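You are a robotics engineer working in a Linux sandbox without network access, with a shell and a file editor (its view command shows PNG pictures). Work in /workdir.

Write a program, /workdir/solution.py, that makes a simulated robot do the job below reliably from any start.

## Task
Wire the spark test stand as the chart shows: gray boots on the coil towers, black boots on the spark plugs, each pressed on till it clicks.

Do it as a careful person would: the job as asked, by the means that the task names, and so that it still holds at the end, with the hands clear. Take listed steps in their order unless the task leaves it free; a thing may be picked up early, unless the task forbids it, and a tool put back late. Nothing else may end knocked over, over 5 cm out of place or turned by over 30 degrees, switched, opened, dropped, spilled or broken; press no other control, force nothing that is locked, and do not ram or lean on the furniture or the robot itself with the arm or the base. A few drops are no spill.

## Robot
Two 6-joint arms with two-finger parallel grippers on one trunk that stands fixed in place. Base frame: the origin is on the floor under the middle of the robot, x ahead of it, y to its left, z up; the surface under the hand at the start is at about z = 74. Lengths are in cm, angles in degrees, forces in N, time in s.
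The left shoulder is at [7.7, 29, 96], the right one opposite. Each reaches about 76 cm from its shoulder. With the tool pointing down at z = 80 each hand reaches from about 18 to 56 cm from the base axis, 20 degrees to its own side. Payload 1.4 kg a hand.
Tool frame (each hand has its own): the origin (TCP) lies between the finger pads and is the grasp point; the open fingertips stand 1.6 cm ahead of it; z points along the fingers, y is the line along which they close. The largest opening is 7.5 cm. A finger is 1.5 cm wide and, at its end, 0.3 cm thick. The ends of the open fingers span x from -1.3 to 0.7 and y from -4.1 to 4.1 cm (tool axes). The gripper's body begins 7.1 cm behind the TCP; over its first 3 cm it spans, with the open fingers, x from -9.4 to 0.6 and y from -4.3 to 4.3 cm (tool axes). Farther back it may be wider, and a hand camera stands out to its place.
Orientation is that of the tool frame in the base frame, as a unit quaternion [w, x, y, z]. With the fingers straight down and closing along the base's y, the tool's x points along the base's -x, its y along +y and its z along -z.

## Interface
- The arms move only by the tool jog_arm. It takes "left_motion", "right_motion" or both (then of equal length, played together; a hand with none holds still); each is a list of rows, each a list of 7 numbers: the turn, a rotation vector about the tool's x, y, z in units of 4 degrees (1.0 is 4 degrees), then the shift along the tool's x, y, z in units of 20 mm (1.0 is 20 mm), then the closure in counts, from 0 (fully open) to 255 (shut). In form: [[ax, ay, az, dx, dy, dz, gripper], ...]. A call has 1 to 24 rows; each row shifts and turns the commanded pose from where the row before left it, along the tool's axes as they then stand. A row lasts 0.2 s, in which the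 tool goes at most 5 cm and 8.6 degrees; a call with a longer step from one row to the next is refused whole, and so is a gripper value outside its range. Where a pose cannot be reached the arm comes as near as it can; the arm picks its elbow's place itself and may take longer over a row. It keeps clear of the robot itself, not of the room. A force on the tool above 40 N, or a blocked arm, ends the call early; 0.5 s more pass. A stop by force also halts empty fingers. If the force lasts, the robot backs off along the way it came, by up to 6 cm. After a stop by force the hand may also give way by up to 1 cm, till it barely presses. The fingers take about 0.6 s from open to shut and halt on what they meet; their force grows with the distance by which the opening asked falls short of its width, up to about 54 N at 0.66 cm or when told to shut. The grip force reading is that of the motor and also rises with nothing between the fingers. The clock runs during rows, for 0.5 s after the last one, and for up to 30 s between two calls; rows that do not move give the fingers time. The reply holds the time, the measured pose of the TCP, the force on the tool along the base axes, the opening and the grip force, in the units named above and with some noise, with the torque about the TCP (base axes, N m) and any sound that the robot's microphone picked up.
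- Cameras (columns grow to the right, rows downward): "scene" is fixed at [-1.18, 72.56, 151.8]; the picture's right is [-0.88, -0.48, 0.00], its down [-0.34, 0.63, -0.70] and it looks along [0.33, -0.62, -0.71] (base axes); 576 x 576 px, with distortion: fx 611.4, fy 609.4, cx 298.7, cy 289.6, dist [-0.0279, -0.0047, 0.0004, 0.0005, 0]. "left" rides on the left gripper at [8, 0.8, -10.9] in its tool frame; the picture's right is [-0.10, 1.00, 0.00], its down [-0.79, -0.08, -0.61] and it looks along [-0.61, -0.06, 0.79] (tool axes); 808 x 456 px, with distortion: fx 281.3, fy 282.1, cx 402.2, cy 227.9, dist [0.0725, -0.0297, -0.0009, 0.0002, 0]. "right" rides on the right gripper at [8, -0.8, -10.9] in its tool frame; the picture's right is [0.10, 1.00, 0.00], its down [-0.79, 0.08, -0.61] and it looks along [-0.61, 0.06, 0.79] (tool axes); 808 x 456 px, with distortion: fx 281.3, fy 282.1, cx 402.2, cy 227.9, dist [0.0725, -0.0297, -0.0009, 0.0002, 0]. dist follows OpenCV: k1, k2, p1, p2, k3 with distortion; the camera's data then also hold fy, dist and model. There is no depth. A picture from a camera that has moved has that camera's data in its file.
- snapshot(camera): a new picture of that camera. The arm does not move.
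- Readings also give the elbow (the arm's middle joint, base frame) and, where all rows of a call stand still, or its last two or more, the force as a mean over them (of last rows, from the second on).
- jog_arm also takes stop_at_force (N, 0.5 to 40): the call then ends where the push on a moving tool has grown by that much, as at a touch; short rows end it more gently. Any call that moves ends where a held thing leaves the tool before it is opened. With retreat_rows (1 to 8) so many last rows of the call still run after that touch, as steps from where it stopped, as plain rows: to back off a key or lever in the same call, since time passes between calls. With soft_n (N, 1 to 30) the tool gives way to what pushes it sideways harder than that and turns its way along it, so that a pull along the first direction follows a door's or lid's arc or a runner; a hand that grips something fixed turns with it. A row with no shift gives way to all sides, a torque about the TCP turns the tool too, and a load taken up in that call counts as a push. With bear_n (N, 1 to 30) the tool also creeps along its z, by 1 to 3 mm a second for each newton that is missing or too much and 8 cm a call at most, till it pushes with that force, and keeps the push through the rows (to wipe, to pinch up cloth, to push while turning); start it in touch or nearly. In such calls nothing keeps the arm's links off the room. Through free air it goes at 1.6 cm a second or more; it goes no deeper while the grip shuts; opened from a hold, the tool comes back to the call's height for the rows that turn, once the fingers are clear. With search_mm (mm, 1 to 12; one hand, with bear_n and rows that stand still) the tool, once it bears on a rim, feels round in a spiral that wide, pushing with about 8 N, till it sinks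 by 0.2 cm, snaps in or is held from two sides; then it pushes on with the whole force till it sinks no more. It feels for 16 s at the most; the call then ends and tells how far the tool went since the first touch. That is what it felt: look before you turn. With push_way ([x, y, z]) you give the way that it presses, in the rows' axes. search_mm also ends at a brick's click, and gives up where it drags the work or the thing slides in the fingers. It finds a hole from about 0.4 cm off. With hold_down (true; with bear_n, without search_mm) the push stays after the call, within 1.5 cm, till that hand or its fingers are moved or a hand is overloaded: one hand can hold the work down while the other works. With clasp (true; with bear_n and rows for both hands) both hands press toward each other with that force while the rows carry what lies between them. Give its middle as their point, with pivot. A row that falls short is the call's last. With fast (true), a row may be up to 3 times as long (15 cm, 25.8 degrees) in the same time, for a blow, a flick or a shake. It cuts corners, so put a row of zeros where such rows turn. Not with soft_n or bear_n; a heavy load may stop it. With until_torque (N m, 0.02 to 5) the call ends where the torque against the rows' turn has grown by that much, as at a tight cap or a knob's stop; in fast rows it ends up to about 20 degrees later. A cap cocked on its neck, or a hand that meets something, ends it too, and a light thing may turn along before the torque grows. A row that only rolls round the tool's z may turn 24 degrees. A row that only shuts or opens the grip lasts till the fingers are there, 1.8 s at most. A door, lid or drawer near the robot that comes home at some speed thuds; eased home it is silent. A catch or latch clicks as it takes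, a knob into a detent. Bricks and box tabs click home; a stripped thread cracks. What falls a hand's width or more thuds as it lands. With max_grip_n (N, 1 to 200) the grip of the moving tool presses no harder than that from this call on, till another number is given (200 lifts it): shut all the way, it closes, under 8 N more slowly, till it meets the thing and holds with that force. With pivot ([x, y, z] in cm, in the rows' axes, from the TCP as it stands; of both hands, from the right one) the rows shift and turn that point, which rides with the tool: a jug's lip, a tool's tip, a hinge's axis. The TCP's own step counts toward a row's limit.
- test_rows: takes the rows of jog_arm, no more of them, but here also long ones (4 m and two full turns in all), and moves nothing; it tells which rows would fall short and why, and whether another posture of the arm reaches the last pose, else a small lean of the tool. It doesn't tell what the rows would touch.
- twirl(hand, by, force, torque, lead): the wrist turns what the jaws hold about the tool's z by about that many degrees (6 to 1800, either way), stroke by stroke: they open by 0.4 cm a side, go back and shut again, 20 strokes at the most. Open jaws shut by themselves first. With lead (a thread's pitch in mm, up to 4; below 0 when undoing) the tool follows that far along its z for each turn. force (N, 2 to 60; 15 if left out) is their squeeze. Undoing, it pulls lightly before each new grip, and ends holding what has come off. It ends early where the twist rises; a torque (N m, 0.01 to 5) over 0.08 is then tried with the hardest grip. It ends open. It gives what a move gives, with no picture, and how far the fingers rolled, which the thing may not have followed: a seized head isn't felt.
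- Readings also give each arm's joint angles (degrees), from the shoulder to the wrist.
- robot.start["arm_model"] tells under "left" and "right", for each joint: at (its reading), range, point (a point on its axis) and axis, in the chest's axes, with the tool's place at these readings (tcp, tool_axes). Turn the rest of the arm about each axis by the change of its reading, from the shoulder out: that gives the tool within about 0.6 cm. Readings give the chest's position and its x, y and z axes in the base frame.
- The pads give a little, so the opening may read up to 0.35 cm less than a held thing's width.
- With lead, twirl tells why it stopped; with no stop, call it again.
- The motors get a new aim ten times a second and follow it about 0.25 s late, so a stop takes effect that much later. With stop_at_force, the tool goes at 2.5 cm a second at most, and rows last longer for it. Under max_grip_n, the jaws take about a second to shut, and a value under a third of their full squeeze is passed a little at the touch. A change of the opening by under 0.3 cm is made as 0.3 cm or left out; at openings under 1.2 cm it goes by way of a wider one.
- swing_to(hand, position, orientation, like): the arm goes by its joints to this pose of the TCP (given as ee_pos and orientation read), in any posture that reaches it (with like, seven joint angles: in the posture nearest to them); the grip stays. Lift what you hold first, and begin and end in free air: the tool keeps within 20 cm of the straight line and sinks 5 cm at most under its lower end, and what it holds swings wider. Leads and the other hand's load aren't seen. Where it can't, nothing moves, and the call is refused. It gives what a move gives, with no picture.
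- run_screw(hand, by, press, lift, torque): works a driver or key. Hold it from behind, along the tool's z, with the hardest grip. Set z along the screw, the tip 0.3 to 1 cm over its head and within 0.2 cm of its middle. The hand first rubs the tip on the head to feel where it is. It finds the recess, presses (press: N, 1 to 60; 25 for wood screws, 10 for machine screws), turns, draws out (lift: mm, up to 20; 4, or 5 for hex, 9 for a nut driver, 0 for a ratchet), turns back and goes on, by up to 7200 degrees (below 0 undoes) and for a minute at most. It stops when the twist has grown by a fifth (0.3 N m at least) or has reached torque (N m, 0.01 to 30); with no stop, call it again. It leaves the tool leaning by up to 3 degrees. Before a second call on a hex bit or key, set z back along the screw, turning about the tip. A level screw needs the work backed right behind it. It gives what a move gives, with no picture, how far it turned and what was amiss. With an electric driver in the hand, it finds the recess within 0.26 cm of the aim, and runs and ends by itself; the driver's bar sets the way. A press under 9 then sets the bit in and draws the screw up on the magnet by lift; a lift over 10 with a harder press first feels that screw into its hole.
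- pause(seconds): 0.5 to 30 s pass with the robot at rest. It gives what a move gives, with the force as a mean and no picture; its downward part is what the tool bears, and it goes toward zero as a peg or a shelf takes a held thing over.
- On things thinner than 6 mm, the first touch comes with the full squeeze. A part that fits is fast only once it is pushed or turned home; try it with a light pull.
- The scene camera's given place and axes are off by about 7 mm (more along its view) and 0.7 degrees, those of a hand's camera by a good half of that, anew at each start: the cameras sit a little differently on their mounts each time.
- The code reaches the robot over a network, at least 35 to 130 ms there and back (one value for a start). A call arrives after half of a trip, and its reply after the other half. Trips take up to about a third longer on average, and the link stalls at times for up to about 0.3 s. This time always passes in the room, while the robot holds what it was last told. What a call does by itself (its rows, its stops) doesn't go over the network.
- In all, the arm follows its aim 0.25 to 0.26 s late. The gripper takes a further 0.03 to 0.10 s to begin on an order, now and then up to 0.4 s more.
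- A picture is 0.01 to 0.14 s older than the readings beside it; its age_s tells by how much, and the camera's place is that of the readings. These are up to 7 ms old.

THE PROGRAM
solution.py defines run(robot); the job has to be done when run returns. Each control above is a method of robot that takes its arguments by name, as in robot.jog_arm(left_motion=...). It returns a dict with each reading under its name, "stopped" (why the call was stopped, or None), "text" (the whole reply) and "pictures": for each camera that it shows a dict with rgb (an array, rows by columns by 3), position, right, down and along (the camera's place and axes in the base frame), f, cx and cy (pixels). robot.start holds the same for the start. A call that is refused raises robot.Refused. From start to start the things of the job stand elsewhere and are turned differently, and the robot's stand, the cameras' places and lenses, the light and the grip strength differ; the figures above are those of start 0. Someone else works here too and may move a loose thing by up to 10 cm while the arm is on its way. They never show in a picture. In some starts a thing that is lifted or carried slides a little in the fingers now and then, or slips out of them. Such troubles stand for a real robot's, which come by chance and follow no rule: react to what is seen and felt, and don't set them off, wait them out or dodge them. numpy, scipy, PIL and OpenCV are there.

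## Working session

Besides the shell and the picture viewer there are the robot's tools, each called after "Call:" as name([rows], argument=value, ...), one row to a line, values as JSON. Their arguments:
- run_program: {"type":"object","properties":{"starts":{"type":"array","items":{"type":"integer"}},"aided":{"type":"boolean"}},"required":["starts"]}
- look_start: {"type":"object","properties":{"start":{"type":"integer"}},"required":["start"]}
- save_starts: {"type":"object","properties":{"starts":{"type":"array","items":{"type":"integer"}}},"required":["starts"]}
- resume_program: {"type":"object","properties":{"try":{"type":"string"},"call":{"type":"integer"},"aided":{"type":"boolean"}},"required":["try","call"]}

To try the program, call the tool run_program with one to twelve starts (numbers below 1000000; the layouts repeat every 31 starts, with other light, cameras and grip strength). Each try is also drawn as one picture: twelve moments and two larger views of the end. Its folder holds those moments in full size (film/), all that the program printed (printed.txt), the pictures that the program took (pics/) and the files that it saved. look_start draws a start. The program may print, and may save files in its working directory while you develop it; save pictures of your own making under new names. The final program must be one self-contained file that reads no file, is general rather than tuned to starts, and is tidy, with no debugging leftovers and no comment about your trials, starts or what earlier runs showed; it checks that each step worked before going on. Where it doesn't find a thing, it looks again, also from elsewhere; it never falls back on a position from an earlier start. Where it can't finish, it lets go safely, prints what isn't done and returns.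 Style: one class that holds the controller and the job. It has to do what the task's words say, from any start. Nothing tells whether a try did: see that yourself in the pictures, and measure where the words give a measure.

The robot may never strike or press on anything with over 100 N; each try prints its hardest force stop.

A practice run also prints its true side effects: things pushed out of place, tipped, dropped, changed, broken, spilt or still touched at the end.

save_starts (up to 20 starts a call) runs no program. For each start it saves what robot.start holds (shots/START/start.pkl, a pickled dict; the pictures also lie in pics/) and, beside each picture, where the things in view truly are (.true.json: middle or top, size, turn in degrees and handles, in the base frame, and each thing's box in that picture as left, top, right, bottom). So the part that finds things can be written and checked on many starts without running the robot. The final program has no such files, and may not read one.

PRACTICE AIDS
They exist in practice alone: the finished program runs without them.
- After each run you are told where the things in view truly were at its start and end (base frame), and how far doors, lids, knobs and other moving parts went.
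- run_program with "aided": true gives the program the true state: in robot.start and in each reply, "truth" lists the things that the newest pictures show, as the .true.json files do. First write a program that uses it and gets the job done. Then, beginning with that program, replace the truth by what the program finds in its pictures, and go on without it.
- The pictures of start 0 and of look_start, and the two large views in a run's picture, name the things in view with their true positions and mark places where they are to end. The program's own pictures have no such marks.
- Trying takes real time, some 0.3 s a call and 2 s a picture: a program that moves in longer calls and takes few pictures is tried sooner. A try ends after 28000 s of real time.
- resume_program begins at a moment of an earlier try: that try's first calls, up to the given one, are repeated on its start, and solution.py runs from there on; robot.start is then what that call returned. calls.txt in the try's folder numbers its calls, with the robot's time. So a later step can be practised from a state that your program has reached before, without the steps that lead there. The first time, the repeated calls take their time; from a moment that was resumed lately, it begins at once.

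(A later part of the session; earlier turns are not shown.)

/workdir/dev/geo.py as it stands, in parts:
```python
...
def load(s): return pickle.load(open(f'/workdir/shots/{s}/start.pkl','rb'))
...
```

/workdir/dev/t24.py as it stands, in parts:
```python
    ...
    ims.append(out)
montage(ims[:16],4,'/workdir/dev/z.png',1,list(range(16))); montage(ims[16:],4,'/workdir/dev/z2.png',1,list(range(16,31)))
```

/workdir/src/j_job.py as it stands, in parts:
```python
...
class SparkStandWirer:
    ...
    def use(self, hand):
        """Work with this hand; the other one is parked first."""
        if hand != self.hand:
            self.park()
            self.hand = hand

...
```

```bash
cd /workdir; sed -n '925,1086p' runs/034_start493/log.txt | cut -c1-150 | grep -v "^    reach"
```

```text
    travel c761 t1153 l [-5.41 40.18 16.18] y-75 l0 p-0 err [-0.11 -0.1  -0.11] q [ -28.  -11.  132.   54.   91. -102.]
    look 152 c762 l share -1.00 at [-5.52 40.07 16.06] y-75 l-0 p-0 corr [0. 0. 0.] [0. 0. 0.] gap 3.2 cpu 2.2
    loose g[-8.85 25.04  0.96] yaw-95 up-0 m1.04; b[ 1.64 26.43  0.73] yaw-69 up-2 m1.04; g[11.93 21.97  0.95] yaw-54 up1 m1.04; b[21.94 17.08  0.51] 
    plan g[11.93 21.97  0.95] yaw-54 up1 m1.04 -> left cost 1.87 grip [2.28 0.22 0.9 ] y0 l-14 p13 cpu 0.1
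    plan g[17.8  17.    1.25] yaw-68 up5 m0.76 -> left cost 0.00 grip [2.28 0.   0.93] y-0 l0 p13 cpu 0.1
    plan g[-8.85 25.04  0.96] yaw-95 up-0 m1.04 -> left cost 0.09 grip [2.28 0.11 0.92] y-0 l-7 p13 cpu 0.1
    # LEAD look 152 g[-8.85 25.04  0.96] yaw-95 up-0 m1.04 wing 1 ends 2 others 2
    plan g[-8.85 25.04  0.96] yaw-95 up-0 m1.04 -> left cost 0.09 grip [2.28 0.11 0.92] y-0 l-7 p13 cpu 0.1
    plan g[-8.85 25.04  0.96] yaw-95 up-0 m1.04 -> left cost 0.09 grip [2.28 0.11 0.92] y-0 l-7 p13 cpu 0.1
    travel c763 t1160 l [-8.15 24.78  6.85] y-95 l-7 p13 err [ 0.06 -0.06 -0.02] q [  7.  -6. 152.  36.  78. -87.]
    look 153 c764 l share 0.81 at [-7.86 24.76  6.72] y-95 l-7 p12 corr [ 0.23  0.04 -0.11] [ 0.32 -0.36  0.14] gap 3.2 cpu 2.7
    plan g[-9.16 25.06  1.04] yaw-95 up-1 m1.01 -> left cost 0.04 grip [2.58 0.11 0.92] y-0 l-7 p13 cpu 0.4
    look 154 c766 l share 0.87 at [-8.71 24.53  3.96] y-95 l-7 p13 corr [ 0.1  -0.   -0.18] [-0.36 -0.21  0.1 ] gap 3.2 cpu 2.1
    look 155 c768 l share 0.99 at [-8.91 24.45  1.98] y-95 l-7 p12 corr [ 0.06 -0.1  -0.04] [ 0.2  -0.15  0.15] gap 3.2 cpu 2.6
    boot g[-9.03 25.01  1.05] yaw-94 up-0 m1.03 
    squeeze gap 1.25 52.3
    follow c770 [-8.36 24.39  5.86] y-95 l-7 p12 F [0.8, 0.8, -1.7] gap 1.25
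    follow c771 [-5.9  25.37 24.94] y-75 l-1 p12 F [1.2, -1.0, 1.6] gap 1.25
    travel c771 t1171 l [-5.85 25.47 24.94] y-74 l0 p12 err [-0.05 -0.1  -0.  ] q [  4. -23. 119.  76.  79. -69.]
    follow c773 [-4.51 13.96  5.16] y-0 l0 p12 F [-0.8, -0.6, -1.4] gap 1.25
    follow c774 [-2.78  6.23  5.23] y0 l-7 p13 F [-0.7, -1.4, 1.8] gap 1.79
    travel c774 t1180 l [-2.85  6.11  4.69] y-0 l-7 p12 err [0.07 0.12 0.54] q [ 41.  13. 136.  12.  93.  42.]
    look 156 c775 l share 0.88 at [-2.8   6.39  5.  ] y-0 l-7 p12 corr [-0.02  0.16 -0.23] [ 0.2   0.35 -0.5 ] gap 1.79 cpu 3.8
    held moved 0.07 grip [2.74 0.02 0.96] y-0 l0 p11 mouth [-1.32  6.26  4.07] 
    look 157 c778 l share 0.89 at [-2.03  6.2   4.71] y-0 l-7 p11 corr [-0.01 -0.01  0.03] [-0.02  0.01  0.04] gap 1.92 cpu 1.8
    held moved 0.01 grip [2.75 0.02 0.97] y-0 l0 p11 mouth [-0.57  6.07  3.76] 
    slide C 3.2
      c779 mouth [0.03 0.04 0.06] ax [0.33 0.58] F [-2.3, 1.0, 0.9] lag [ 0.02 -0.05 -0.03] gap 1.92
      c780 mouth [ 0.46  0.02 -0.05] ax [-0.12  0.11] F [-2.3, 0.6, -0.1] lag [-0.02 -0.04  0.04] gap 1.92
      c781 mouth [ 0.53  0.03 -0.05] ax [-0.13 -0.61] F [-5.4, 0.1, 2.2] lag [ 0.29 -0.04  0.06] gap 1.92
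      c782 mouth [0.56 0.09 0.  ] ax [-0.24 -0.61] F [-1.9, -3.1, 2.6] lag [ 0.76 -0.14  0.1 ] gap 1.92
      c783 mouth [ 0.67  0.12 -0.01] ax [-0.23 -0.16] F [-2.1, -2.9, 2.0] lag [ 1.11 -0.22  0.19] gap 1.92
      c784 mouth [ 0.76  0.13 -0.04] ax [-0.32 -0.04] F [-7.9, 0.0, 0.8] lag [ 1.58 -0.28  0.31] gap 1.92
      c785 mouth [ 0.85  0.19 -0.05] ax [-0.31  0.18] F [-8.1, -3.9, 3.0] lag [ 2.01 -0.4   0.43] gap 1.92
      c786 mouth [ 0.9   0.2  -0.03] ax [-0.42  0.18] F [-10.6, -2.1, 1.2] lag [ 2.48 -0.48  0.54] gap 1.92
      c787 mouth [ 0.94  0.24 -0.03] ax [-0.31  0.06] F [-16.3, -2.3, 2.2] lag [ 2.92 -0.6   0.66] gap 1.92
      c788 mouth [ 0.98  0.25 -0.01] ax [-0.19  0.17] F [-16.5, -1.9, 0.5] lag [ 3.44 -0.7   0.8 ] gap 1.92
      c789 mouth [1.06 0.3  0.  ] ax [-0.18  0.27] F [-20.5, -2.1, 0.6] lag [ 4.03 -0.84  0.98] gap 1.92
      c790 mouth [1.14 0.36 0.01] ax [0.06 0.14] F [-17.4, -6.7, 3.8] lag [ 4.77 -1.    1.22] gap 1.92
      c791 mouth [ 1.21  0.39 -0.  ] ax [0.07 0.25] F [-23.4, -4.3, 7.0] lag [ 5.66 -1.14  1.56] gap 1.92
      c792 mouth [1.29 0.44 0.02] ax [0.2  0.24] F [-26.2, -4.2, 6.5] lag [ 6.56 -1.29  1.91] gap 1.92
      !! call 793 stopped in row 2 (left hand): the force on the tool passed its limit at 40 N (the readings are from after the stop); the commanded p
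      c793 mouth [ 0.7   0.17 -0.02] ax [ 0.14 -0.99] F [-8.9, -6.2, -0.9] lag [0. 0. 0.] gap 1.92
      c794 mouth [ 0.73  0.2  -0.03] ax [ 0.04 -0.99] F [-8.0, -5.8, 0.9] lag [-0.03 -0.03  0.01] gap 1.92
    slide C -0.5
      c795 mouth [ 0.63  0.12 -0.01] ax [-0.7  -0.14] F [-0.3, -5.9, -0.5] lag [-0.55 -0.14 -0.02] gap 1.92
      c796 mouth [ 0.33  0.13 -0.06] ax [ 0.31 -0.51] F [-0.4, 0.3, 0.9] lag [-0.78 -0.17 -0.02] gap 1.92
      c797 mouth [-0.13  0.2  -0.06] ax [ 0.33 -0.6 ] F [1.4, -1.1, -0.5] lag [-0.73 -0.27  0.  ] gap 1.92
      c798 mouth [-0.57  0.17 -0.09] ax [ 0.22 -0.44] F [2.3, -1.7, -0.7] lag [-0.69 -0.31  0.07] gap 1.92
      c799 mouth [ 0.06  0.53 -0.1 ] ax [0.4 0.9] F [1.2, -1.9, -1.0] lag [-0.62 -0.36  0.01] gap 1.92
    look 158 c805 l share 0.89 at [-1.96  6.17  4.9 ] y-0 l-7 p11 corr [ 0.03  0.04 -0.04] [-0.03 -0.03 -0.08] gap 1.92 cpu 2.6
    held moved 0.04 grip [2.76 0.02 0.97] y-0 l0 p12 mouth [-0.53  6.03  3.93] 
    slide C 3.2
      c806 mouth [-0.05 -0.02  0.21] ax [-0.15  0.32] F [0.6, -1.2, 0.2] lag [-0.61 -0.32  0.04] gap 1.92
      c807 mouth [0.21 0.04 0.23] ax [-0.03 -0.3 ] F [-2.3, 1.7, -0.8] lag [-0.49 -0.37  0.02] gap 1.92
      c808 mouth [0.3  0.08 0.16] ax [-0.05 -0.65] F [-4.2, 1.5, -1.4] lag [-0.17 -0.44  0.1 ] gap 1.92
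      c809 mouth [0.4  0.09 0.13] ax [-0.49 -0.53] F [-4.2, 1.5, -1.7] lag [ 0.24 -0.52  0.22] gap 1.92
      c810 mouth [0.48 0.17 0.16] ax [-0.49 -0.19] F [-1.5, -2.7, -2.9] lag [ 0.69 -0.65  0.3 ] gap 1.92
      c811 mouth [0.57 0.15 0.1 ] ax [-0.47 -0.31] F [-4.5, 0.7, -3.4] lag [ 1.12 -0.72  0.47] gap 1.92
      c812 mouth [0.67 0.19 0.12] ax [-0.57  0.15] F [-2.4, -3.2, -4.3] lag [ 1.54 -0.84  0.6 ] gap 1.92
      c813 mouth [0.73 0.21 0.12] ax [-0.55  0.26] F [-3.0, -2.4, -6.9] lag [ 2.01 -0.94  0.75] gap 1.92
      c814 mouth [0.82 0.24 0.09] ax [-0.55  0.13] F [-8.5, -1.5, -10.5] lag [ 2.48 -1.07  0.94] gap 1.92
      c815 mouth [0.91 0.25 0.13] ax [-0.67  0.25] F [-2.7, -5.8, -11.1] lag [ 3.07 -1.19  1.13] gap 1.92
      c816 mouth [1.1  0.25 0.1 ] ax [-0.76  0.6 ] F [-10.0, -0.3, -11.1] lag [ 3.69 -1.28  1.41] gap 1.92
      c817 mouth [1.33 0.33 0.09] ax [-1.08  0.57] F [-14.9, -0.5, -13.2] lag [ 4.5  -1.45  1.76] gap 1.92
      c818 mouth [1.66 0.28 0.15] ax [-0.74  0.68] F [-13.7, -3.8, -16.0] lag [ 4.6  -1.52  1.82] gap 1.92
      c819 mouth [1.76 0.36 0.13] ax [-0.72  0.19] F [-22.9, -2.4, -13.5] lag [ 4.92 -1.66  1.91] gap 1.92
      c820 mouth [1.84 0.45 0.12] ax [-0.72  0.41] F [-31.0, -2.8, -10.7] lag [ 5.89 -1.8   2.33] gap 1.92
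      c821 mouth [2.   0.51 0.14] ax [-1.51  0.53] F [-29.8, -5.4, -14.1] lag [ 6.81 -1.85  2.75] gap 1.92
      c822 mouth [2.12 0.56 0.13] ax [-1.61  0.52] F [-29.3, -7.5, -10.6] lag [ 7.84 -1.86  3.23] gap 1.92
      !! call 823 stopped in row 2 (left hand): the force on the tool passed its limit at 40 N (the readings are from after the stop); the commanded p
      c823 mouth [ 1.35  0.22 -0.01] ax [-2.25 -1.15] F [-7.9, -7.9, -6.2] lag [0. 0. 0.] gap 1.92
      c824 mouth [ 1.37  0.22 -0.03] ax [-2.35 -1.04] F [-5.7, -9.0, -5.0] lag [-0.02  0.    0.02] gap 1.92
    slide C -0.5
      c825 mouth [1.28 0.14 0.04] ax [-1.94  0.29] F [2.9, -7.5, -8.5] lag [-0.54 -0.18  0.13] gap 1.92
      c826 mouth [1.23 0.1  0.05] ax [-1.62  0.4 ] F [4.3, -8.5, -12.3] lag [-1.02 -0.19  0.13] gap 1.92
      c827 mouth [1.13 0.02 0.08] ax [-0.59  0.38] F [3.0, -5.8, -12.8] lag [-1.39 -0.12  0.11] gap 1.92
      c828 mouth [1.   0.02 0.08] ax [ 1.46 -0.04] F [3.8, -5.2, -12.6] lag [-1.8  -0.07  0.12] gap 1.92
      c829 mouth [ 0.82 -0.05  0.13] ax [ 2.56 -0.43] F [7.9, -6.0, -18.9] lag [-2.21  0.04  0.08] gap 1.92
      c830 mouth [ 0.71 -0.13  0.1 ] ax [ 2.2 -0.4] F [7.6, -4.4, -18.6] lag [-2.71  0.18  0.11] gap 1.92
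      c831 mouth [ 0.65 -0.2   0.12] ax [ 1.62 -0.26] F [7.5, -2.4, -20.4] lag [-3.26  0.32  0.1 ] gap 1.92
      c832 mouth [ 0.55 -0.22  0.15] ax [ 1.18 -0.11] F [11.2, -4.3, -21.1] lag [-3.79  0.47  0.09] gap 1.92
      c833 mouth [ 0.44 -0.24  0.13] ax [ 0.93 -0.32] F [10.6, -5.2, -23.5] lag [-4.48  0.61  0.14] gap 1.92
      c834 mouth [-3.63  0.69  0.31] ax [ 0.01 -9.48] F [4.6, -2.0, -2.6] lag [-1.52 -0.18  0.16] gap 1.92
      c835 mouth [-2.78  1.04  0.37] ax [ 0.49 -7.84] F [2.7, -2.2, -2.1] lag [-0.84 -0.34 -0.07] gap 1.92
    look 159 c840 l share 0.92 at [-1.97  6.14  4.52] y-0 l-7 p12 corr [0.04 0.01 0.01] [0.07 0.08 0.17] gap 1.92 cpu 2.9
    held moved 0.04 grip [2.74 0.02 0.96] y-0 l0 p13 mouth [-0.53  6.    3.53] 
    slide C 3.2
      c841 mouth [-0.03 -0.04 -0.18] ax [-0.26  0.28] F [0.8, -1.9, -1.2] lag [-0.73 -0.37 -0.08] gap 1.92
      c842 mouth [ 0.36 -0.03 -0.19] ax [-0.14  0.02] F [-2.1, 1.1, 0.5] lag [-0.72 -0.36 -0.09] gap 1.92
      c843 mouth [ 0.45  0.06 -0.18] ax [-0.27 -0.59] F [-3.3, 1.3, 0.8] lag [-0.43 -0.46 -0.1 ] gap 1.92
      c844 mouth [ 0.56  0.12 -0.2 ] ax [-0.25 -0.49] F [-2.6, 1.9, 3.8] lag [-0.02 -0.57 -0.02] gap 1.92
      c845 mouth [ 0.59  0.15 -0.19] ax [-0.36 -0.37] F [-5.5, 1.7, 5.4] lag [ 0.48 -0.67  0.07] gap 1.92
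      c846 mouth [ 0.67  0.17 -0.15] ax [-0.54 -0.02] F [-5.3, 1.7, 6.9] lag [ 0.86 -0.76  0.12] gap 1.92
      c847 mouth [ 0.83  0.19 -0.16] ax [-0.55  0.33] F [-4.7, -1.2, 8.6] lag [ 1.22 -0.87  0.21] gap 1.92
      c848 mouth [ 0.95  0.2  -0.14] ax [-0.76  0.33] F [-5.7, -0.5, 10.0] lag [ 1.67 -0.97  0.29] gap 1.92
      c849 mouth [ 1.06  0.24 -0.13] ax [-0.79 -0.16] F [-12.1, 3.6, 9.2] lag [ 2.13 -1.12  0.38] gap 1.92
      c850 mouth [ 1.56  0.25 -0.12] ax [-0.52  0.86] F [-11.8, 3.4, 12.2] lag [ 2.3  -1.24  0.5 ] gap 1.92
      c851 mouth [ 1.62  0.32 -0.13] ax [-0.18 -0.1 ] F [-17.9, 1.2, 13.2] lag [ 2.65 -1.4   0.46] gap 1.92
      c852 mouth [ 1.7   0.34 -0.14] ax [-0.26 -0.1 ] F [-11.8, -1.6, 15.5] lag [ 3.26 -1.54  0.65] gap 1.92
      c853 mouth [ 1.81  0.37 -0.16] ax [-0.48  0.01] F [-14.7, -2.5, 14.8] lag [ 3.98 -1.71  0.93] gap 1.92
      c854 mouth [ 1.93  0.4  -0.15] ax [-0.82  0.24] F [-21.3, 1.7, 14.8] lag [ 4.87 -1.87  1.27] gap 1.92
      c855 mouth [ 2.23  0.46 -0.14] ax [-1.03  0.7 ] F [-21.8, -1.6, 21.1] lag [ 5.62 -2.02  1.63] gap 1.92
      !! call 856 stopped in row 2 (left hand): the force on the tool passed its limit at 43 N (the readings are from after the stop); the commanded p
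      c856 mouth [ 1.65  0.21 -0.12] ax [-1.31 -0.66] F [-5.3, -4.0, 2.3] lag [0. 0. 0.] gap 1.92
      c857 mouth [ 1.67  0.22 -0.13] ax [-1.31 -0.55] F [-7.2, -5.1, 3.7] lag [-0.02 -0.01  0.01] gap 1.92
    slide C -0.5
      c858 mouth [ 1.59  0.13 -0.14] ax [-1.25  0.42] F [-1.2, -3.3, 8.3] lag [-0.53 -0.16 -0.1 ] gap 1.92
      c859 mouth [ 1.54  0.06 -0.15] ax [-0.8   0.65] F [-2.7, 1.1, 7.5] lag [-0.99 -0.13 -0.19] gap 1.92
      c860 mouth [ 1.5   0.03 -0.16] ax [-0.46  0.3 ] F [-3.0, -0.1, 8.8] lag [-1.43 -0.11 -0.25] gap 1.92
      c861 mouth [ 1.45 -0.03 -0.16] ax [-0.46  0.07] F [1.3, -0.2, 7.8] lag [-1.84 -0.04 -0.31] gap 1.92
      c862 mouth [ 1.4  -0.01 -0.17] ax [-0.37  0.18] F [3.3, -3.1, 9.5] lag [-2.27 -0.04 -0.36] gap 1.92
      c863 mouth [ 1.28  0.04 -0.21] ax [-0.01 -0.07] F [-1.8, -0.3, 9.3] lag [-2.63 -0.06 -0.35] gap 1.92
      c864 mouth [ 1.15 -0.08 -0.2 ] ax [-0.14  0.08] F [1.0, 0.2, 10.9] lag [-3.1   0.07 -0.39] gap 1.92
      c865 mouth [ 1.09 -0.13 -0.19] ax [0.63 0.06] F [4.1, 1.2, 5.9] lag [-3.74  0.19 -0.42] gap 1.92
      c866 mouth [ 0.95 -0.23 -0.19] ax [ 2.84 -0.85] F [4.9, 3.1, 9.0] lag [-4.37  0.42 -0.45] gap 1.92
      c867 mouth [ 0.77 -0.3  -0.19] ax [ 2.83 -0.72] F [12.7, 3.6, 6.8] lag [-5.15  0.66 -0.46] gap 1.92
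      c868 mouth [-4.53  0.71 -0.58] ax [  0.64 -12.39] F [0.3, 1.0, 1.9] lag [-1.18 -0.19  0.14] gap 1.92
      c869 mouth [-3.92  0.93 -0.73] ax [  1.12 -11.31] F [0.4, 0.0, -0.8] lag [-0.6  -0.21  0.15] gap 1.92
    look 160 c874 l share 0.89 at [-2.06  6.13  5.11] y-0 l-7 p14 corr [-0.02  0.   -0.02] [-0.08 -0.02 -0.03] gap 1.92 cpu 2.6
    held moved 0.00 grip [2.74 0.03 0.96] y-0 l0 p13 mouth [-0.6   5.99  4.16] 
    slide C 3.2
      c875 mouth [ 0.04 -0.05  0.44] ax [-0.25  0.44] F [1.4, -1.1, -0.5] lag [-0.69 -0.27  0.14] gap 1.92
      c876 mouth [0.12 0.06 0.4 ] ax [-0.07 -0.64] F [-3.1, 0.3, 1.2] lag [-0.4  -0.36  0.14] gap 1.92
      c877 mouth [0.17 0.05 0.34] ax [-0.28 -0.88] F [-4.3, 2.0, -0.9] lag [ 0.04 -0.4   0.28] gap 1.92
      c878 mouth [0.22 0.09 0.36] ax [-0.34 -0.17] F [-1.4, -0.2, -2.0] lag [ 0.49 -0.47  0.37] gap 1.92
      c879 mouth [0.26 0.13 0.35] ax [-0.58 -0.17] F [-2.3, -2.6, 0.2] lag [ 0.94 -0.57  0.49] gap 1.92
      c880 mouth [0.31 0.14 0.38] ax [-0.46  0.17] F [0.1, -3.2, -1.7] lag [ 1.36 -0.64  0.58] gap 1.92
      c881 mouth [0.36 0.2  0.38] ax [-0.57  0.05] F [-6.0, -2.5, -1.2] lag [ 1.78 -0.78  0.7 ] gap 1.92
      c882 mouth [0.18 0.35 0.28] ax [-0.48 -0.55] F [-1.4, 0.2, 1.7] lag [ 0.15 -0.16  0.11] gap 1.92
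    slide C -0.5
      c883 mouth [-0.55 -0.28  0.34] ax [ 0.9  -0.61] F [0.6, 0.3, -2.0] lag [-0.59 -0.26  0.23] gap 1.92
      c884 mouth [0.   0.01 0.2 ] ax [1.33 0.51] F [-0.2, -0.2, 0.9] lag [-0.55 -0.28  0.15] gap 1.92
    look 161 c888 l share 0.94 at [-2.08  6.12  4.32] y-0 l-7 p13 corr [-0.   -0.06  0.03] [ 0.09  0.01 -0.06] gap 1.92 cpu 2.7
    held moved 0.01 grip [2.74 0.03 0.96] y-0 l0 p13 mouth [-0.62  5.98  3.37] 
    slide C 3.2
      c889 mouth [-0.08 -0.02 -0.29] ax [0.16 0.41] F [-2.0, 1.6, -0.3] lag [-0.6  -0.29  0.13] gap 1.92
      c890 mouth [ 0.2  -0.02 -0.3 ] ax [-0.2  -0.31] F [-1.9, 1.4, 0.7] lag [-0.49 -0.29  0.08] gap 1.92
      c891 mouth [ 0.24  0.05 -0.36] ax [-0.43 -0.9 ] F [-6.6, 2.0, 5.6] lag [-0.14 -0.38  0.13] gap 1.92
      c892 mouth [ 0.25  0.07 -0.35] ax [-0.41 -0.67] F [-2.0, -0.8, 4.2] lag [ 0.3  -0.44  0.18] gap 1.92
      c893 mouth [ 0.27  0.09 -0.37] ax [-0.42 -0.31] F [-1.9, -1.1, 4.2] lag [ 0.73 -0.51  0.26] gap 1.92
      c894 mouth [ 0.33  0.13 -0.41] ax [-0.51 -0.08] F [-4.4, -1.0, 6.5] lag [ 1.1  -0.61  0.39] gap 1.92
      c895 mouth [ 0.37  0.14 -0.41] ax [-0.38  0.14] F [-6.5, 0.7, 5.2] lag [ 1.55 -0.69  0.5 ] gap 1.92
      c896 mouth [ 0.42  0.16 -0.38] ax [-0.48  0.03] F [-6.4, -0.9, 5.7] lag [ 1.95 -0.78  0.58] gap 1.92
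      c897 mouth [ 0.19  0.12 -0.44] ax [-0.57 -0.9 ] F [-3.3, -1.8, 4.5] lag [0.2  0.01 0.05] gap 1.92
    slide C -0.5
      c898 mouth [-0.58 -0.31 -0.53] ax [ 0.85 -0.63] F [2.9, -1.6, -1.3] lag [-0.54 -0.23  0.16] gap 1.92
      c899 mouth [-0.03  0.04 -0.63] ax [1.05 0.5 ] F [-0.9, -0.7, 1.0] lag [-0.55 -0.35  0.11] gap 1.92
    # NOTE c899 look 161 the boot wouldn't go on
```

```bash
cd /workdir; cat > dev/t60.py <<'EOF'
import glob,re,numpy as np,pickle
np.set_printoptions(precision=2,suppress=True,linewidth=200,legacy='1.25')
num=lambda s:np.array([float(x) for x in re.split(r'[ ,]+',s.strip())])
S=[]
for f in sorted(glob.glob('/workdir/runs/0[23][0-9]_*/log.txt')):
    run=int(f.split('/')[3][:3]); s=int(f.split('/')[3].split('start')[1])
    if run<29: continue
    cur=None; held=None; look=None; n=0
    for l in open(f):
        if l.startswith('== op'): n=0
        m=re.match(r'\s+look (\d+) c\d+ (\w) share \S+ at \[(.*?)\] y(\S+) l(\S+) p(\S+)',l)
        if m: look=(int(m[1]),m[2],float(m[4]),float(m[5]),float(m[6]))
        m=re.match(r'\s+held \w+ \S+ grip \[(.*?)\] y(\S+) l(\S+) p(\S+) mouth \[(.*?)\]',l)
        if m: held=(num(m[1]),float(m[4]))
        m=re.match(r'\s+slide (\w) (\S+)',l)
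        if m:
            cur=None
            if m[2]=='3.2': cur=dict(run=run,s=s,post=m[1],look=look,held=held,rows=[],end='none',n=n); S.append(cur); at=-0.6; force=1.; n+=1
        if cur is None: continue
        if 'heard: snap' in l: cur['end']='snap'; cur['k']=len(cur['rows'])
        if 'passed its limit' in l or 'blocked' in l: cur['end']='stop' if cur['end']=='none' else cur['end']; cur['k']=len(cur['rows'])
        m=re.match(r'\s+c\d+ mouth \[(.*?)\] ax \[(.*?)\] F \[(.*?)\] lag \[(.*?)\]',l)
        if m:
            mo=num(m[1]); cur['rows'].append(np.r_[force,mo,num(m[2]),num(m[3]),num(m[4])]); g=mo[0]-at; at=mo[0]
            force=max(force+((max(1.6,.2*force) if run<34 else np.clip(.2*force,1.6,3.5)) if g<.2 else min(4*(.4-g),.8)),0)
pickle.dump(S,open('/workdir/dev/slides.pkl','wb'))
if __name__=='__main__':
    for kind,P in (('gray','ABCDEFGH'),('black','12345678')):
        print(kind)
        for p in P:
            T=[c for c in S if c['post']==p and c['n']==0]; F=np.array([c['rows'][c['k']][0] for c in T if c['end']=='snap'])
            print(p,len(T),'snap',len(F),'stop',sum(c['end']=='stop' for c in T),'none',sum(c['end']=='none' for c in T),np.percentile(F,[0,10,50,90,100]))
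    print()
    for key in sorted({(c['s']%31,c['run'],c['s']) for c in S}):
        T=[c for c in S if (c['run'],c['s'])==key[1:]]
        print(key,' '.join(c['post']+(f"{c['rows'][c['k']][0]:.0f}" if c['end']=='snap' else '!' if c['end']=='stop' else '-') for c in sorted(T,key=lambda c:c['post']) if c['post'].isalpha()),'|',' '.join((f"{c['rows'][c['k']][0]:.0f}" if c['end']=='snap' else '!' if c['end']=='stop' else '-') for c in sorted(T,key=lambda c:c['post']) if c['post'].isdigit()))
EOF
python dev/t60.py
```

```text
gray
A 32 snap 31 stop 0 none 1 [19.24 20.6  25.79 30.57 35.38]
B 41 snap 35 stop 4 none 2 [18.25 19.46 24.3  29.06 31.39]
C 40 snap 35 stop 4 none 1 [16.59 17.7  22.   26.96 33.36]
D 43 snap 43 stop 0 none 0 [17.67 19.77 21.1  23.15 29.17]Traceback (most recent call last):
  File "/workdir/dev/t60.py", line 31, in <module>
    T=[c for c in S if c['post']==p and c['n']==0]; F=np.array([c['rows'][c['k']][0] for c in T if c['end']=='snap'])
                                                                ~~~~~~~~~^^^^^^^^
IndexError: list index out of range
```

```bash
cd /workdir; sed -i "s/^pickle.dump(S/for c in S: c['k']=min(c.get('k',99),len(c['rows'])-1)\npickle.dump(S/" dev/t60.py; sed -i "s/        if cur is None: continue/        if l.strip().startswith(('reach','look','travel')) and cur and cur['rows']: cur=None\n        if cur is None: continue/" dev/t60.py; python dev/t60.py
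```

```text
gray
A 32 snap 31 stop 0 none 1 [19.24 20.6  25.79 30.57 35.38]
B 41 snap 35 stop 4 none 2 [18.25 19.46 24.3  29.06 31.39]
C 40 snap 35 stop 4 none 1 [16.59 17.7  22.   26.96 33.36]
D 43 snap 43 stop 0 none 0 [17.67 19.77 21.1  23.15 29.17]
E 43 snap 42 stop 0 none 1 [14.93 20.82 22.82 26.13 32.73]
F 48 snap 43 stop 1 none 4 [16.75 19.33 23.19 25.74 31.41]
G 40 snap 38 stop 2 none 0 [15.62 17.93 22.49 28.39 39.04]
H 39 snap 37 stop 1 none 1 [16.04 17.9  23.79 28.76 39.78]
black
1 34 snap 31 stop 3 none 0 [19.49 21.7  25.2  30.19 41.66]
2 37 snap 37 stop 0 none 0 [17.58 22.22 25.44 30.19 39.48]
3 30 snap 28 stop 2 none 0 [22.33 23.95 26.32 31.87 32.83]
4 42 snap 42 stop 0 none 0 [20.21 21.55 23.95 28.23 31.39]
5 38 snap 38 stop 0 none 0 [19.57 21.47 24.37 27.56 31.44]
6 39 snap 38 stop 1 none 0 [17.75 21.47 25.06 29.98 37.15]
7 39 snap 39 stop 0 none 0 [19.57 21.49 23.39 27.66 31.82]
8 39 snap 39 stop 0 none 0 [19.91 21.16 24.25 28.87 36.29]

(0, 31, 310) A26 B26 C22 D22 E22 F19 G21 H18 | 42 30 29 24 23 27 24 25
(0, 34, 465) A29 B25 C24 D23 E24 F20 G22 H20 | ! 35 28 33 29 22 29 24 24
(1, 34, 466) A30 B26 C18 D20 E26 F25 G! G25 H28 | 22 22 24 26 29 30 25
(2, 33, 436) A28 B27 C22 D22 E25 F26 G22 H19 | 25 26 25 23 24 26 22 36
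(3, 31, 313) D21 E21 F27 | 31
(3, 33, 437) A21 B22 C23 D23 E25 F31 F22 G29 H25 | 24 24 26 24 31 26 21 24
(4, 33, 438) A24 B20 C21 D23 E24 F25 G39 H40 | 27 33 30 24 24 30 23 22
(5, 31, 315) A31 B- B41 C19 D19 E22 F17 G18 H17 | 30 25 23 25 23 27 26 29
(5, 34, 470) A20 B! B26 C19 D22 E21 F24 G20 H22 | 25 23 30 25 23 21 26 24
(6, 31, 316) A23 B21 C17 D21 E27 F22 G28 H26 | 24 24 25 25 25 22 25 27
(7, 31, 317) A25 B21 C18 D23 E20 F23 G21 H30 | 25 29 26 28 27 24 20 24
(8, 33, 442) D23 E24 F24 G33 | 24
(8, 34, 473) A28 B22 C18 D21 E15 F19 G24 H25 | 20 20 22 25 26 25 24 25
(9, 31, 319) A26 B28 C17 D21 E21 F21 G23 H23 | 23 24 24 23 25 25 20 21
(10, 29, 41) A24 B28 C26 D21 E21 F24 G23 H29 | 26 18 30 23 28 27 22 24
(10, 30, 41) D18 | 
(10, 34, 475) A- A- A32 B22 C18 D19 E21 F24 G16 H24 | 22 25 24 21 29 23 20
(12, 29, 105) A35 B29 C27 D20 E24 F18 G17 H23 | 25 26 24 25 22 21 26
(12, 34, 477) B20 C22 D22 E21 F21 G17 H19 | 19 28 21 23 21 22 26
(13, 29, 44) A27 B21 C22 D29 E23 F- F24 G23 H24 | 26 32 ! 35 26 23 23 24 22
(14, 29, 45) A32 B29 C18 D20 E22 F24 G21 H20 | 27 22 28 22 24 24 32 25
(15, 29, 46) B29 C- C24 D21 E23 F25 G19 H- H22 | 26 24 24 37 27 25
(15, 33, 449) A23 B25 C18 D20 E23 F23 G18 H29 | 24 24 23 30 24 32 23 29
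(16, 31, 326) A26 B26 C23 D23 E22 F26 G24 H23 | 28 27 28 24 26 24 22 21
(17, 33, 451) A26 B19 C31 D21 E25 F23 G28 H16 | 26 24 27 21 21 18 22 22
(18, 31, 328) A25 B22 C22 D21 E22 F24 G22 H26 | 23 27 25 25 24 30 23 24
(19, 33, 453) A33 B! B24 C19 D23 E24 F23 G22 H21 | 26 22 32 25 26 31 24 24
(19, 34, 484) A27 B19 C22 D20 E22 F17 G19 H24 | 23 27 ! ! - ! - 25 23 25 25 22 29
(21, 29, 83) A28 B18 C26 D23 E24 F23 G18 H20 | 27 30 25 24 24 23 25 23
(21, 34, 486) A26 B27 C18 D20 E23 F23 G23 H21 | ! 28 28 25 23 23 25 23 23
(22, 29, 177) D23 E27 E22 F22 F24 F28 | 28
(22, 33, 456) B19 C22 D20 E27 F25 G! G30 H24 | 25 20 31 25 31 28
(22, 34, 487) B27 C30 D21 E33 F25 G26 H29 | 24 20 28 29 29 27
(23, 33, 457) A19 B23 C21 D22 E24 F23 G25 H27 | 29 25 27 26 21 24 26 21
(25, 33, 459) A25 B25 C! C! C29 D22 E24 F25 G21 H25 | 32 27 25 24 26 29 22 23
(26, 34, 491) A21 B21 C33 D22 E26 F23 G24 H17 | 22 24 26 23 27 22 27 25
(27, 31, 337) D21 E21 F! F! F- F27 G29 H25 | 25 26 23 36
(27, 33, 461) A21 B30 C23 D21 E21 F19 G24 H35 | 22 39 31 29 21 24 24 26
(28, 29, 90) A30 B25 C! C! C27 D21 E- E26 F25 G22 H17 | ! 29 27 32 23 28 21 23 21
(28, 34, 493) B! B! B! B! B! B! B- B- C! C! C! C- C- C! C! C23 D23 E21 F21 G22 H! H36 | 25 20 21 23 23
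(29, 34, 494) A21 B- B- B- B- B- B24 C23 D23 E22 F- F- F- F- F- F- F- F- F- F- F- F! F23 G22 H24 | 31 25 29 21 26 ! 35 27 28
(30, 31, 340) B24 C21 D20 E21 F23 G24 H22 | 21 25 24 25 22 23 24
(30, 33, 464) A23 B31 C21 D23 E26 F20 G26 H24 | 25 26 33 23 24 28 27 25
```

```bash
cd /workdir; cat > dev/t61.py <<'EOF'
import pickle,numpy as np
np.set_printoptions(precision=2,suppress=True,linewidth=200,legacy='1.25')
S=pickle.load(open('/workdir/dev/slides.pkl','rb'))
import matplotlib; matplotlib.use('Agg'); import matplotlib.pyplot as plt
fig,ax=plt.subplots(4,5,figsize=(20,14))
for r,(kind,P) in enumerate((('gray','ABCDEFGH'),('black','12345678'))):
    T=[c for c in S if c['post'] in P and c['end']!='none']
    y=np.array([c['rows'][c['k']][0] if c['end']=='snap' else 45+np.random.rand()*2 for c in T]); sg=np.array([1 if c['look'][1]=='l' else -1 for c in T])
    def at(c):
        R=np.array(c['rows'][:c['k']]); i=np.abs(R[:,0]-14).argmin(); return R[max(i-1,0):i+2].mean(0)
    A=np.array([at(c) for c in T])
    X={'y*':A[:,2]*sg,'z':A[:,3],'yaw*':A[:,4]*sg,'pitch':A[:,5],'Fy*':A[:,7]*sg,'Fz':A[:,8],'station':[c['held'][0][0] for c in T],'grip pitch':[c['held'][1] for c in T],'depth':[c['held'][0][2] for c in T],'lean*':np.array([c['look'][3] for c in T])*sg}
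    for a,(k,x) in zip(ax[2*r:2*r+2].ravel(),X.items()):
        a.scatter(x,y,s=10,c=['r' if g>0 else 'b' for g in sg]); a.set_title(kind+' '+k); a.grid()
plt.tight_layout(); plt.savefig('/workdir/dev/z.png',dpi=70)
EOF
python dev/t61.py
```

```text
Traceback (most recent call last):
  File "/workdir/dev/t61.py", line 4, in <module>
    import matplotlib; matplotlib.use('Agg'); import matplotlib.pyplot as plt
    ^^^^^^^^^^^^^^^^^
ModuleNotFoundError: No module named 'matplotlib'
```

View /workdir/dev/z.png

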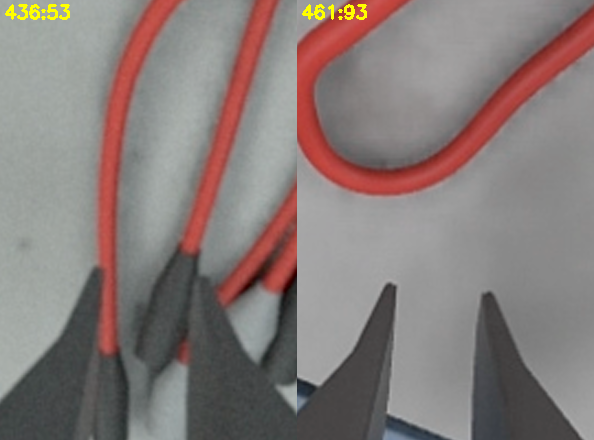

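```bash
cd /workdir; cat > dev/plot.py <<'EOF'
import cv2,numpy as np
def panel(x,y,title,cols=None,W=330,H=250):
    x,y=np.array(x,float),np.array(y,float); im=np.full((H,W,3),255,np.uint8)
    x0,x1,y0,y1=x.min(),x.max()+1e-9,y.min(),y.max()+1e-9
    px=lambda v:int(30+(v-x0)/(x1-x0)*(W-45)); py=lambda v:int(H-20-(v-y0)/(y1-y0)*(H-45))
    for v in np.linspace(x0,x1,5): cv2.line(im,(px(v),20),(px(v),H-20),(225,)*3); cv2.putText(im,f'{v:.2g}',(px(v)-15,H-5),0,.38,(0,0,0))
    for v in np.linspace(y0,y1,5): cv2.line(im,(30,py(v)),(W-15,py(v)),(225,)*3); cv2.putText(im,f'{v:.2g}',(0,py(v)+4),0,.38,(0,0,0))
    for i in range(len(x)): cv2.circle(im,(px(x[i]),py(y[i])),2,cols[i] if cols else (0,0,0),-1)
    cv2.putText(im,title,(40,14),0,.5,(0,0,0)); return im
def sheet(P,n):
    P=P+[np.full_like(P[0],255)]*(-len(P)%n); cv2.imwrite('/workdir/dev/z.png',np.vstack([np.hstack(P[i:i+n]) for i in range(0,len(P),n)]))
EOF
python - <<'EOF'
s=open('/workdir/dev/t61.py').read()
s=s.replace("import matplotlib; matplotlib.use('Agg'); import matplotlib.pyplot as plt\nfig,ax=plt.subplots(4,5,figsize=(20,14))","from plot import *\nPN=[]")
s=s[:s.index("    for a,(k,x)")]+"    PN+=[panel(x,y,kind+' '+k,[(0,0,255) if g>0 else (255,0,0) for g in sg]) for k,x in X.items()]\nsheet(PN,5)\n"
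open('/workdir/dev/t61.py','w').write(s)
EOF
cd dev; python t61.py
```

```text
(no output)
```

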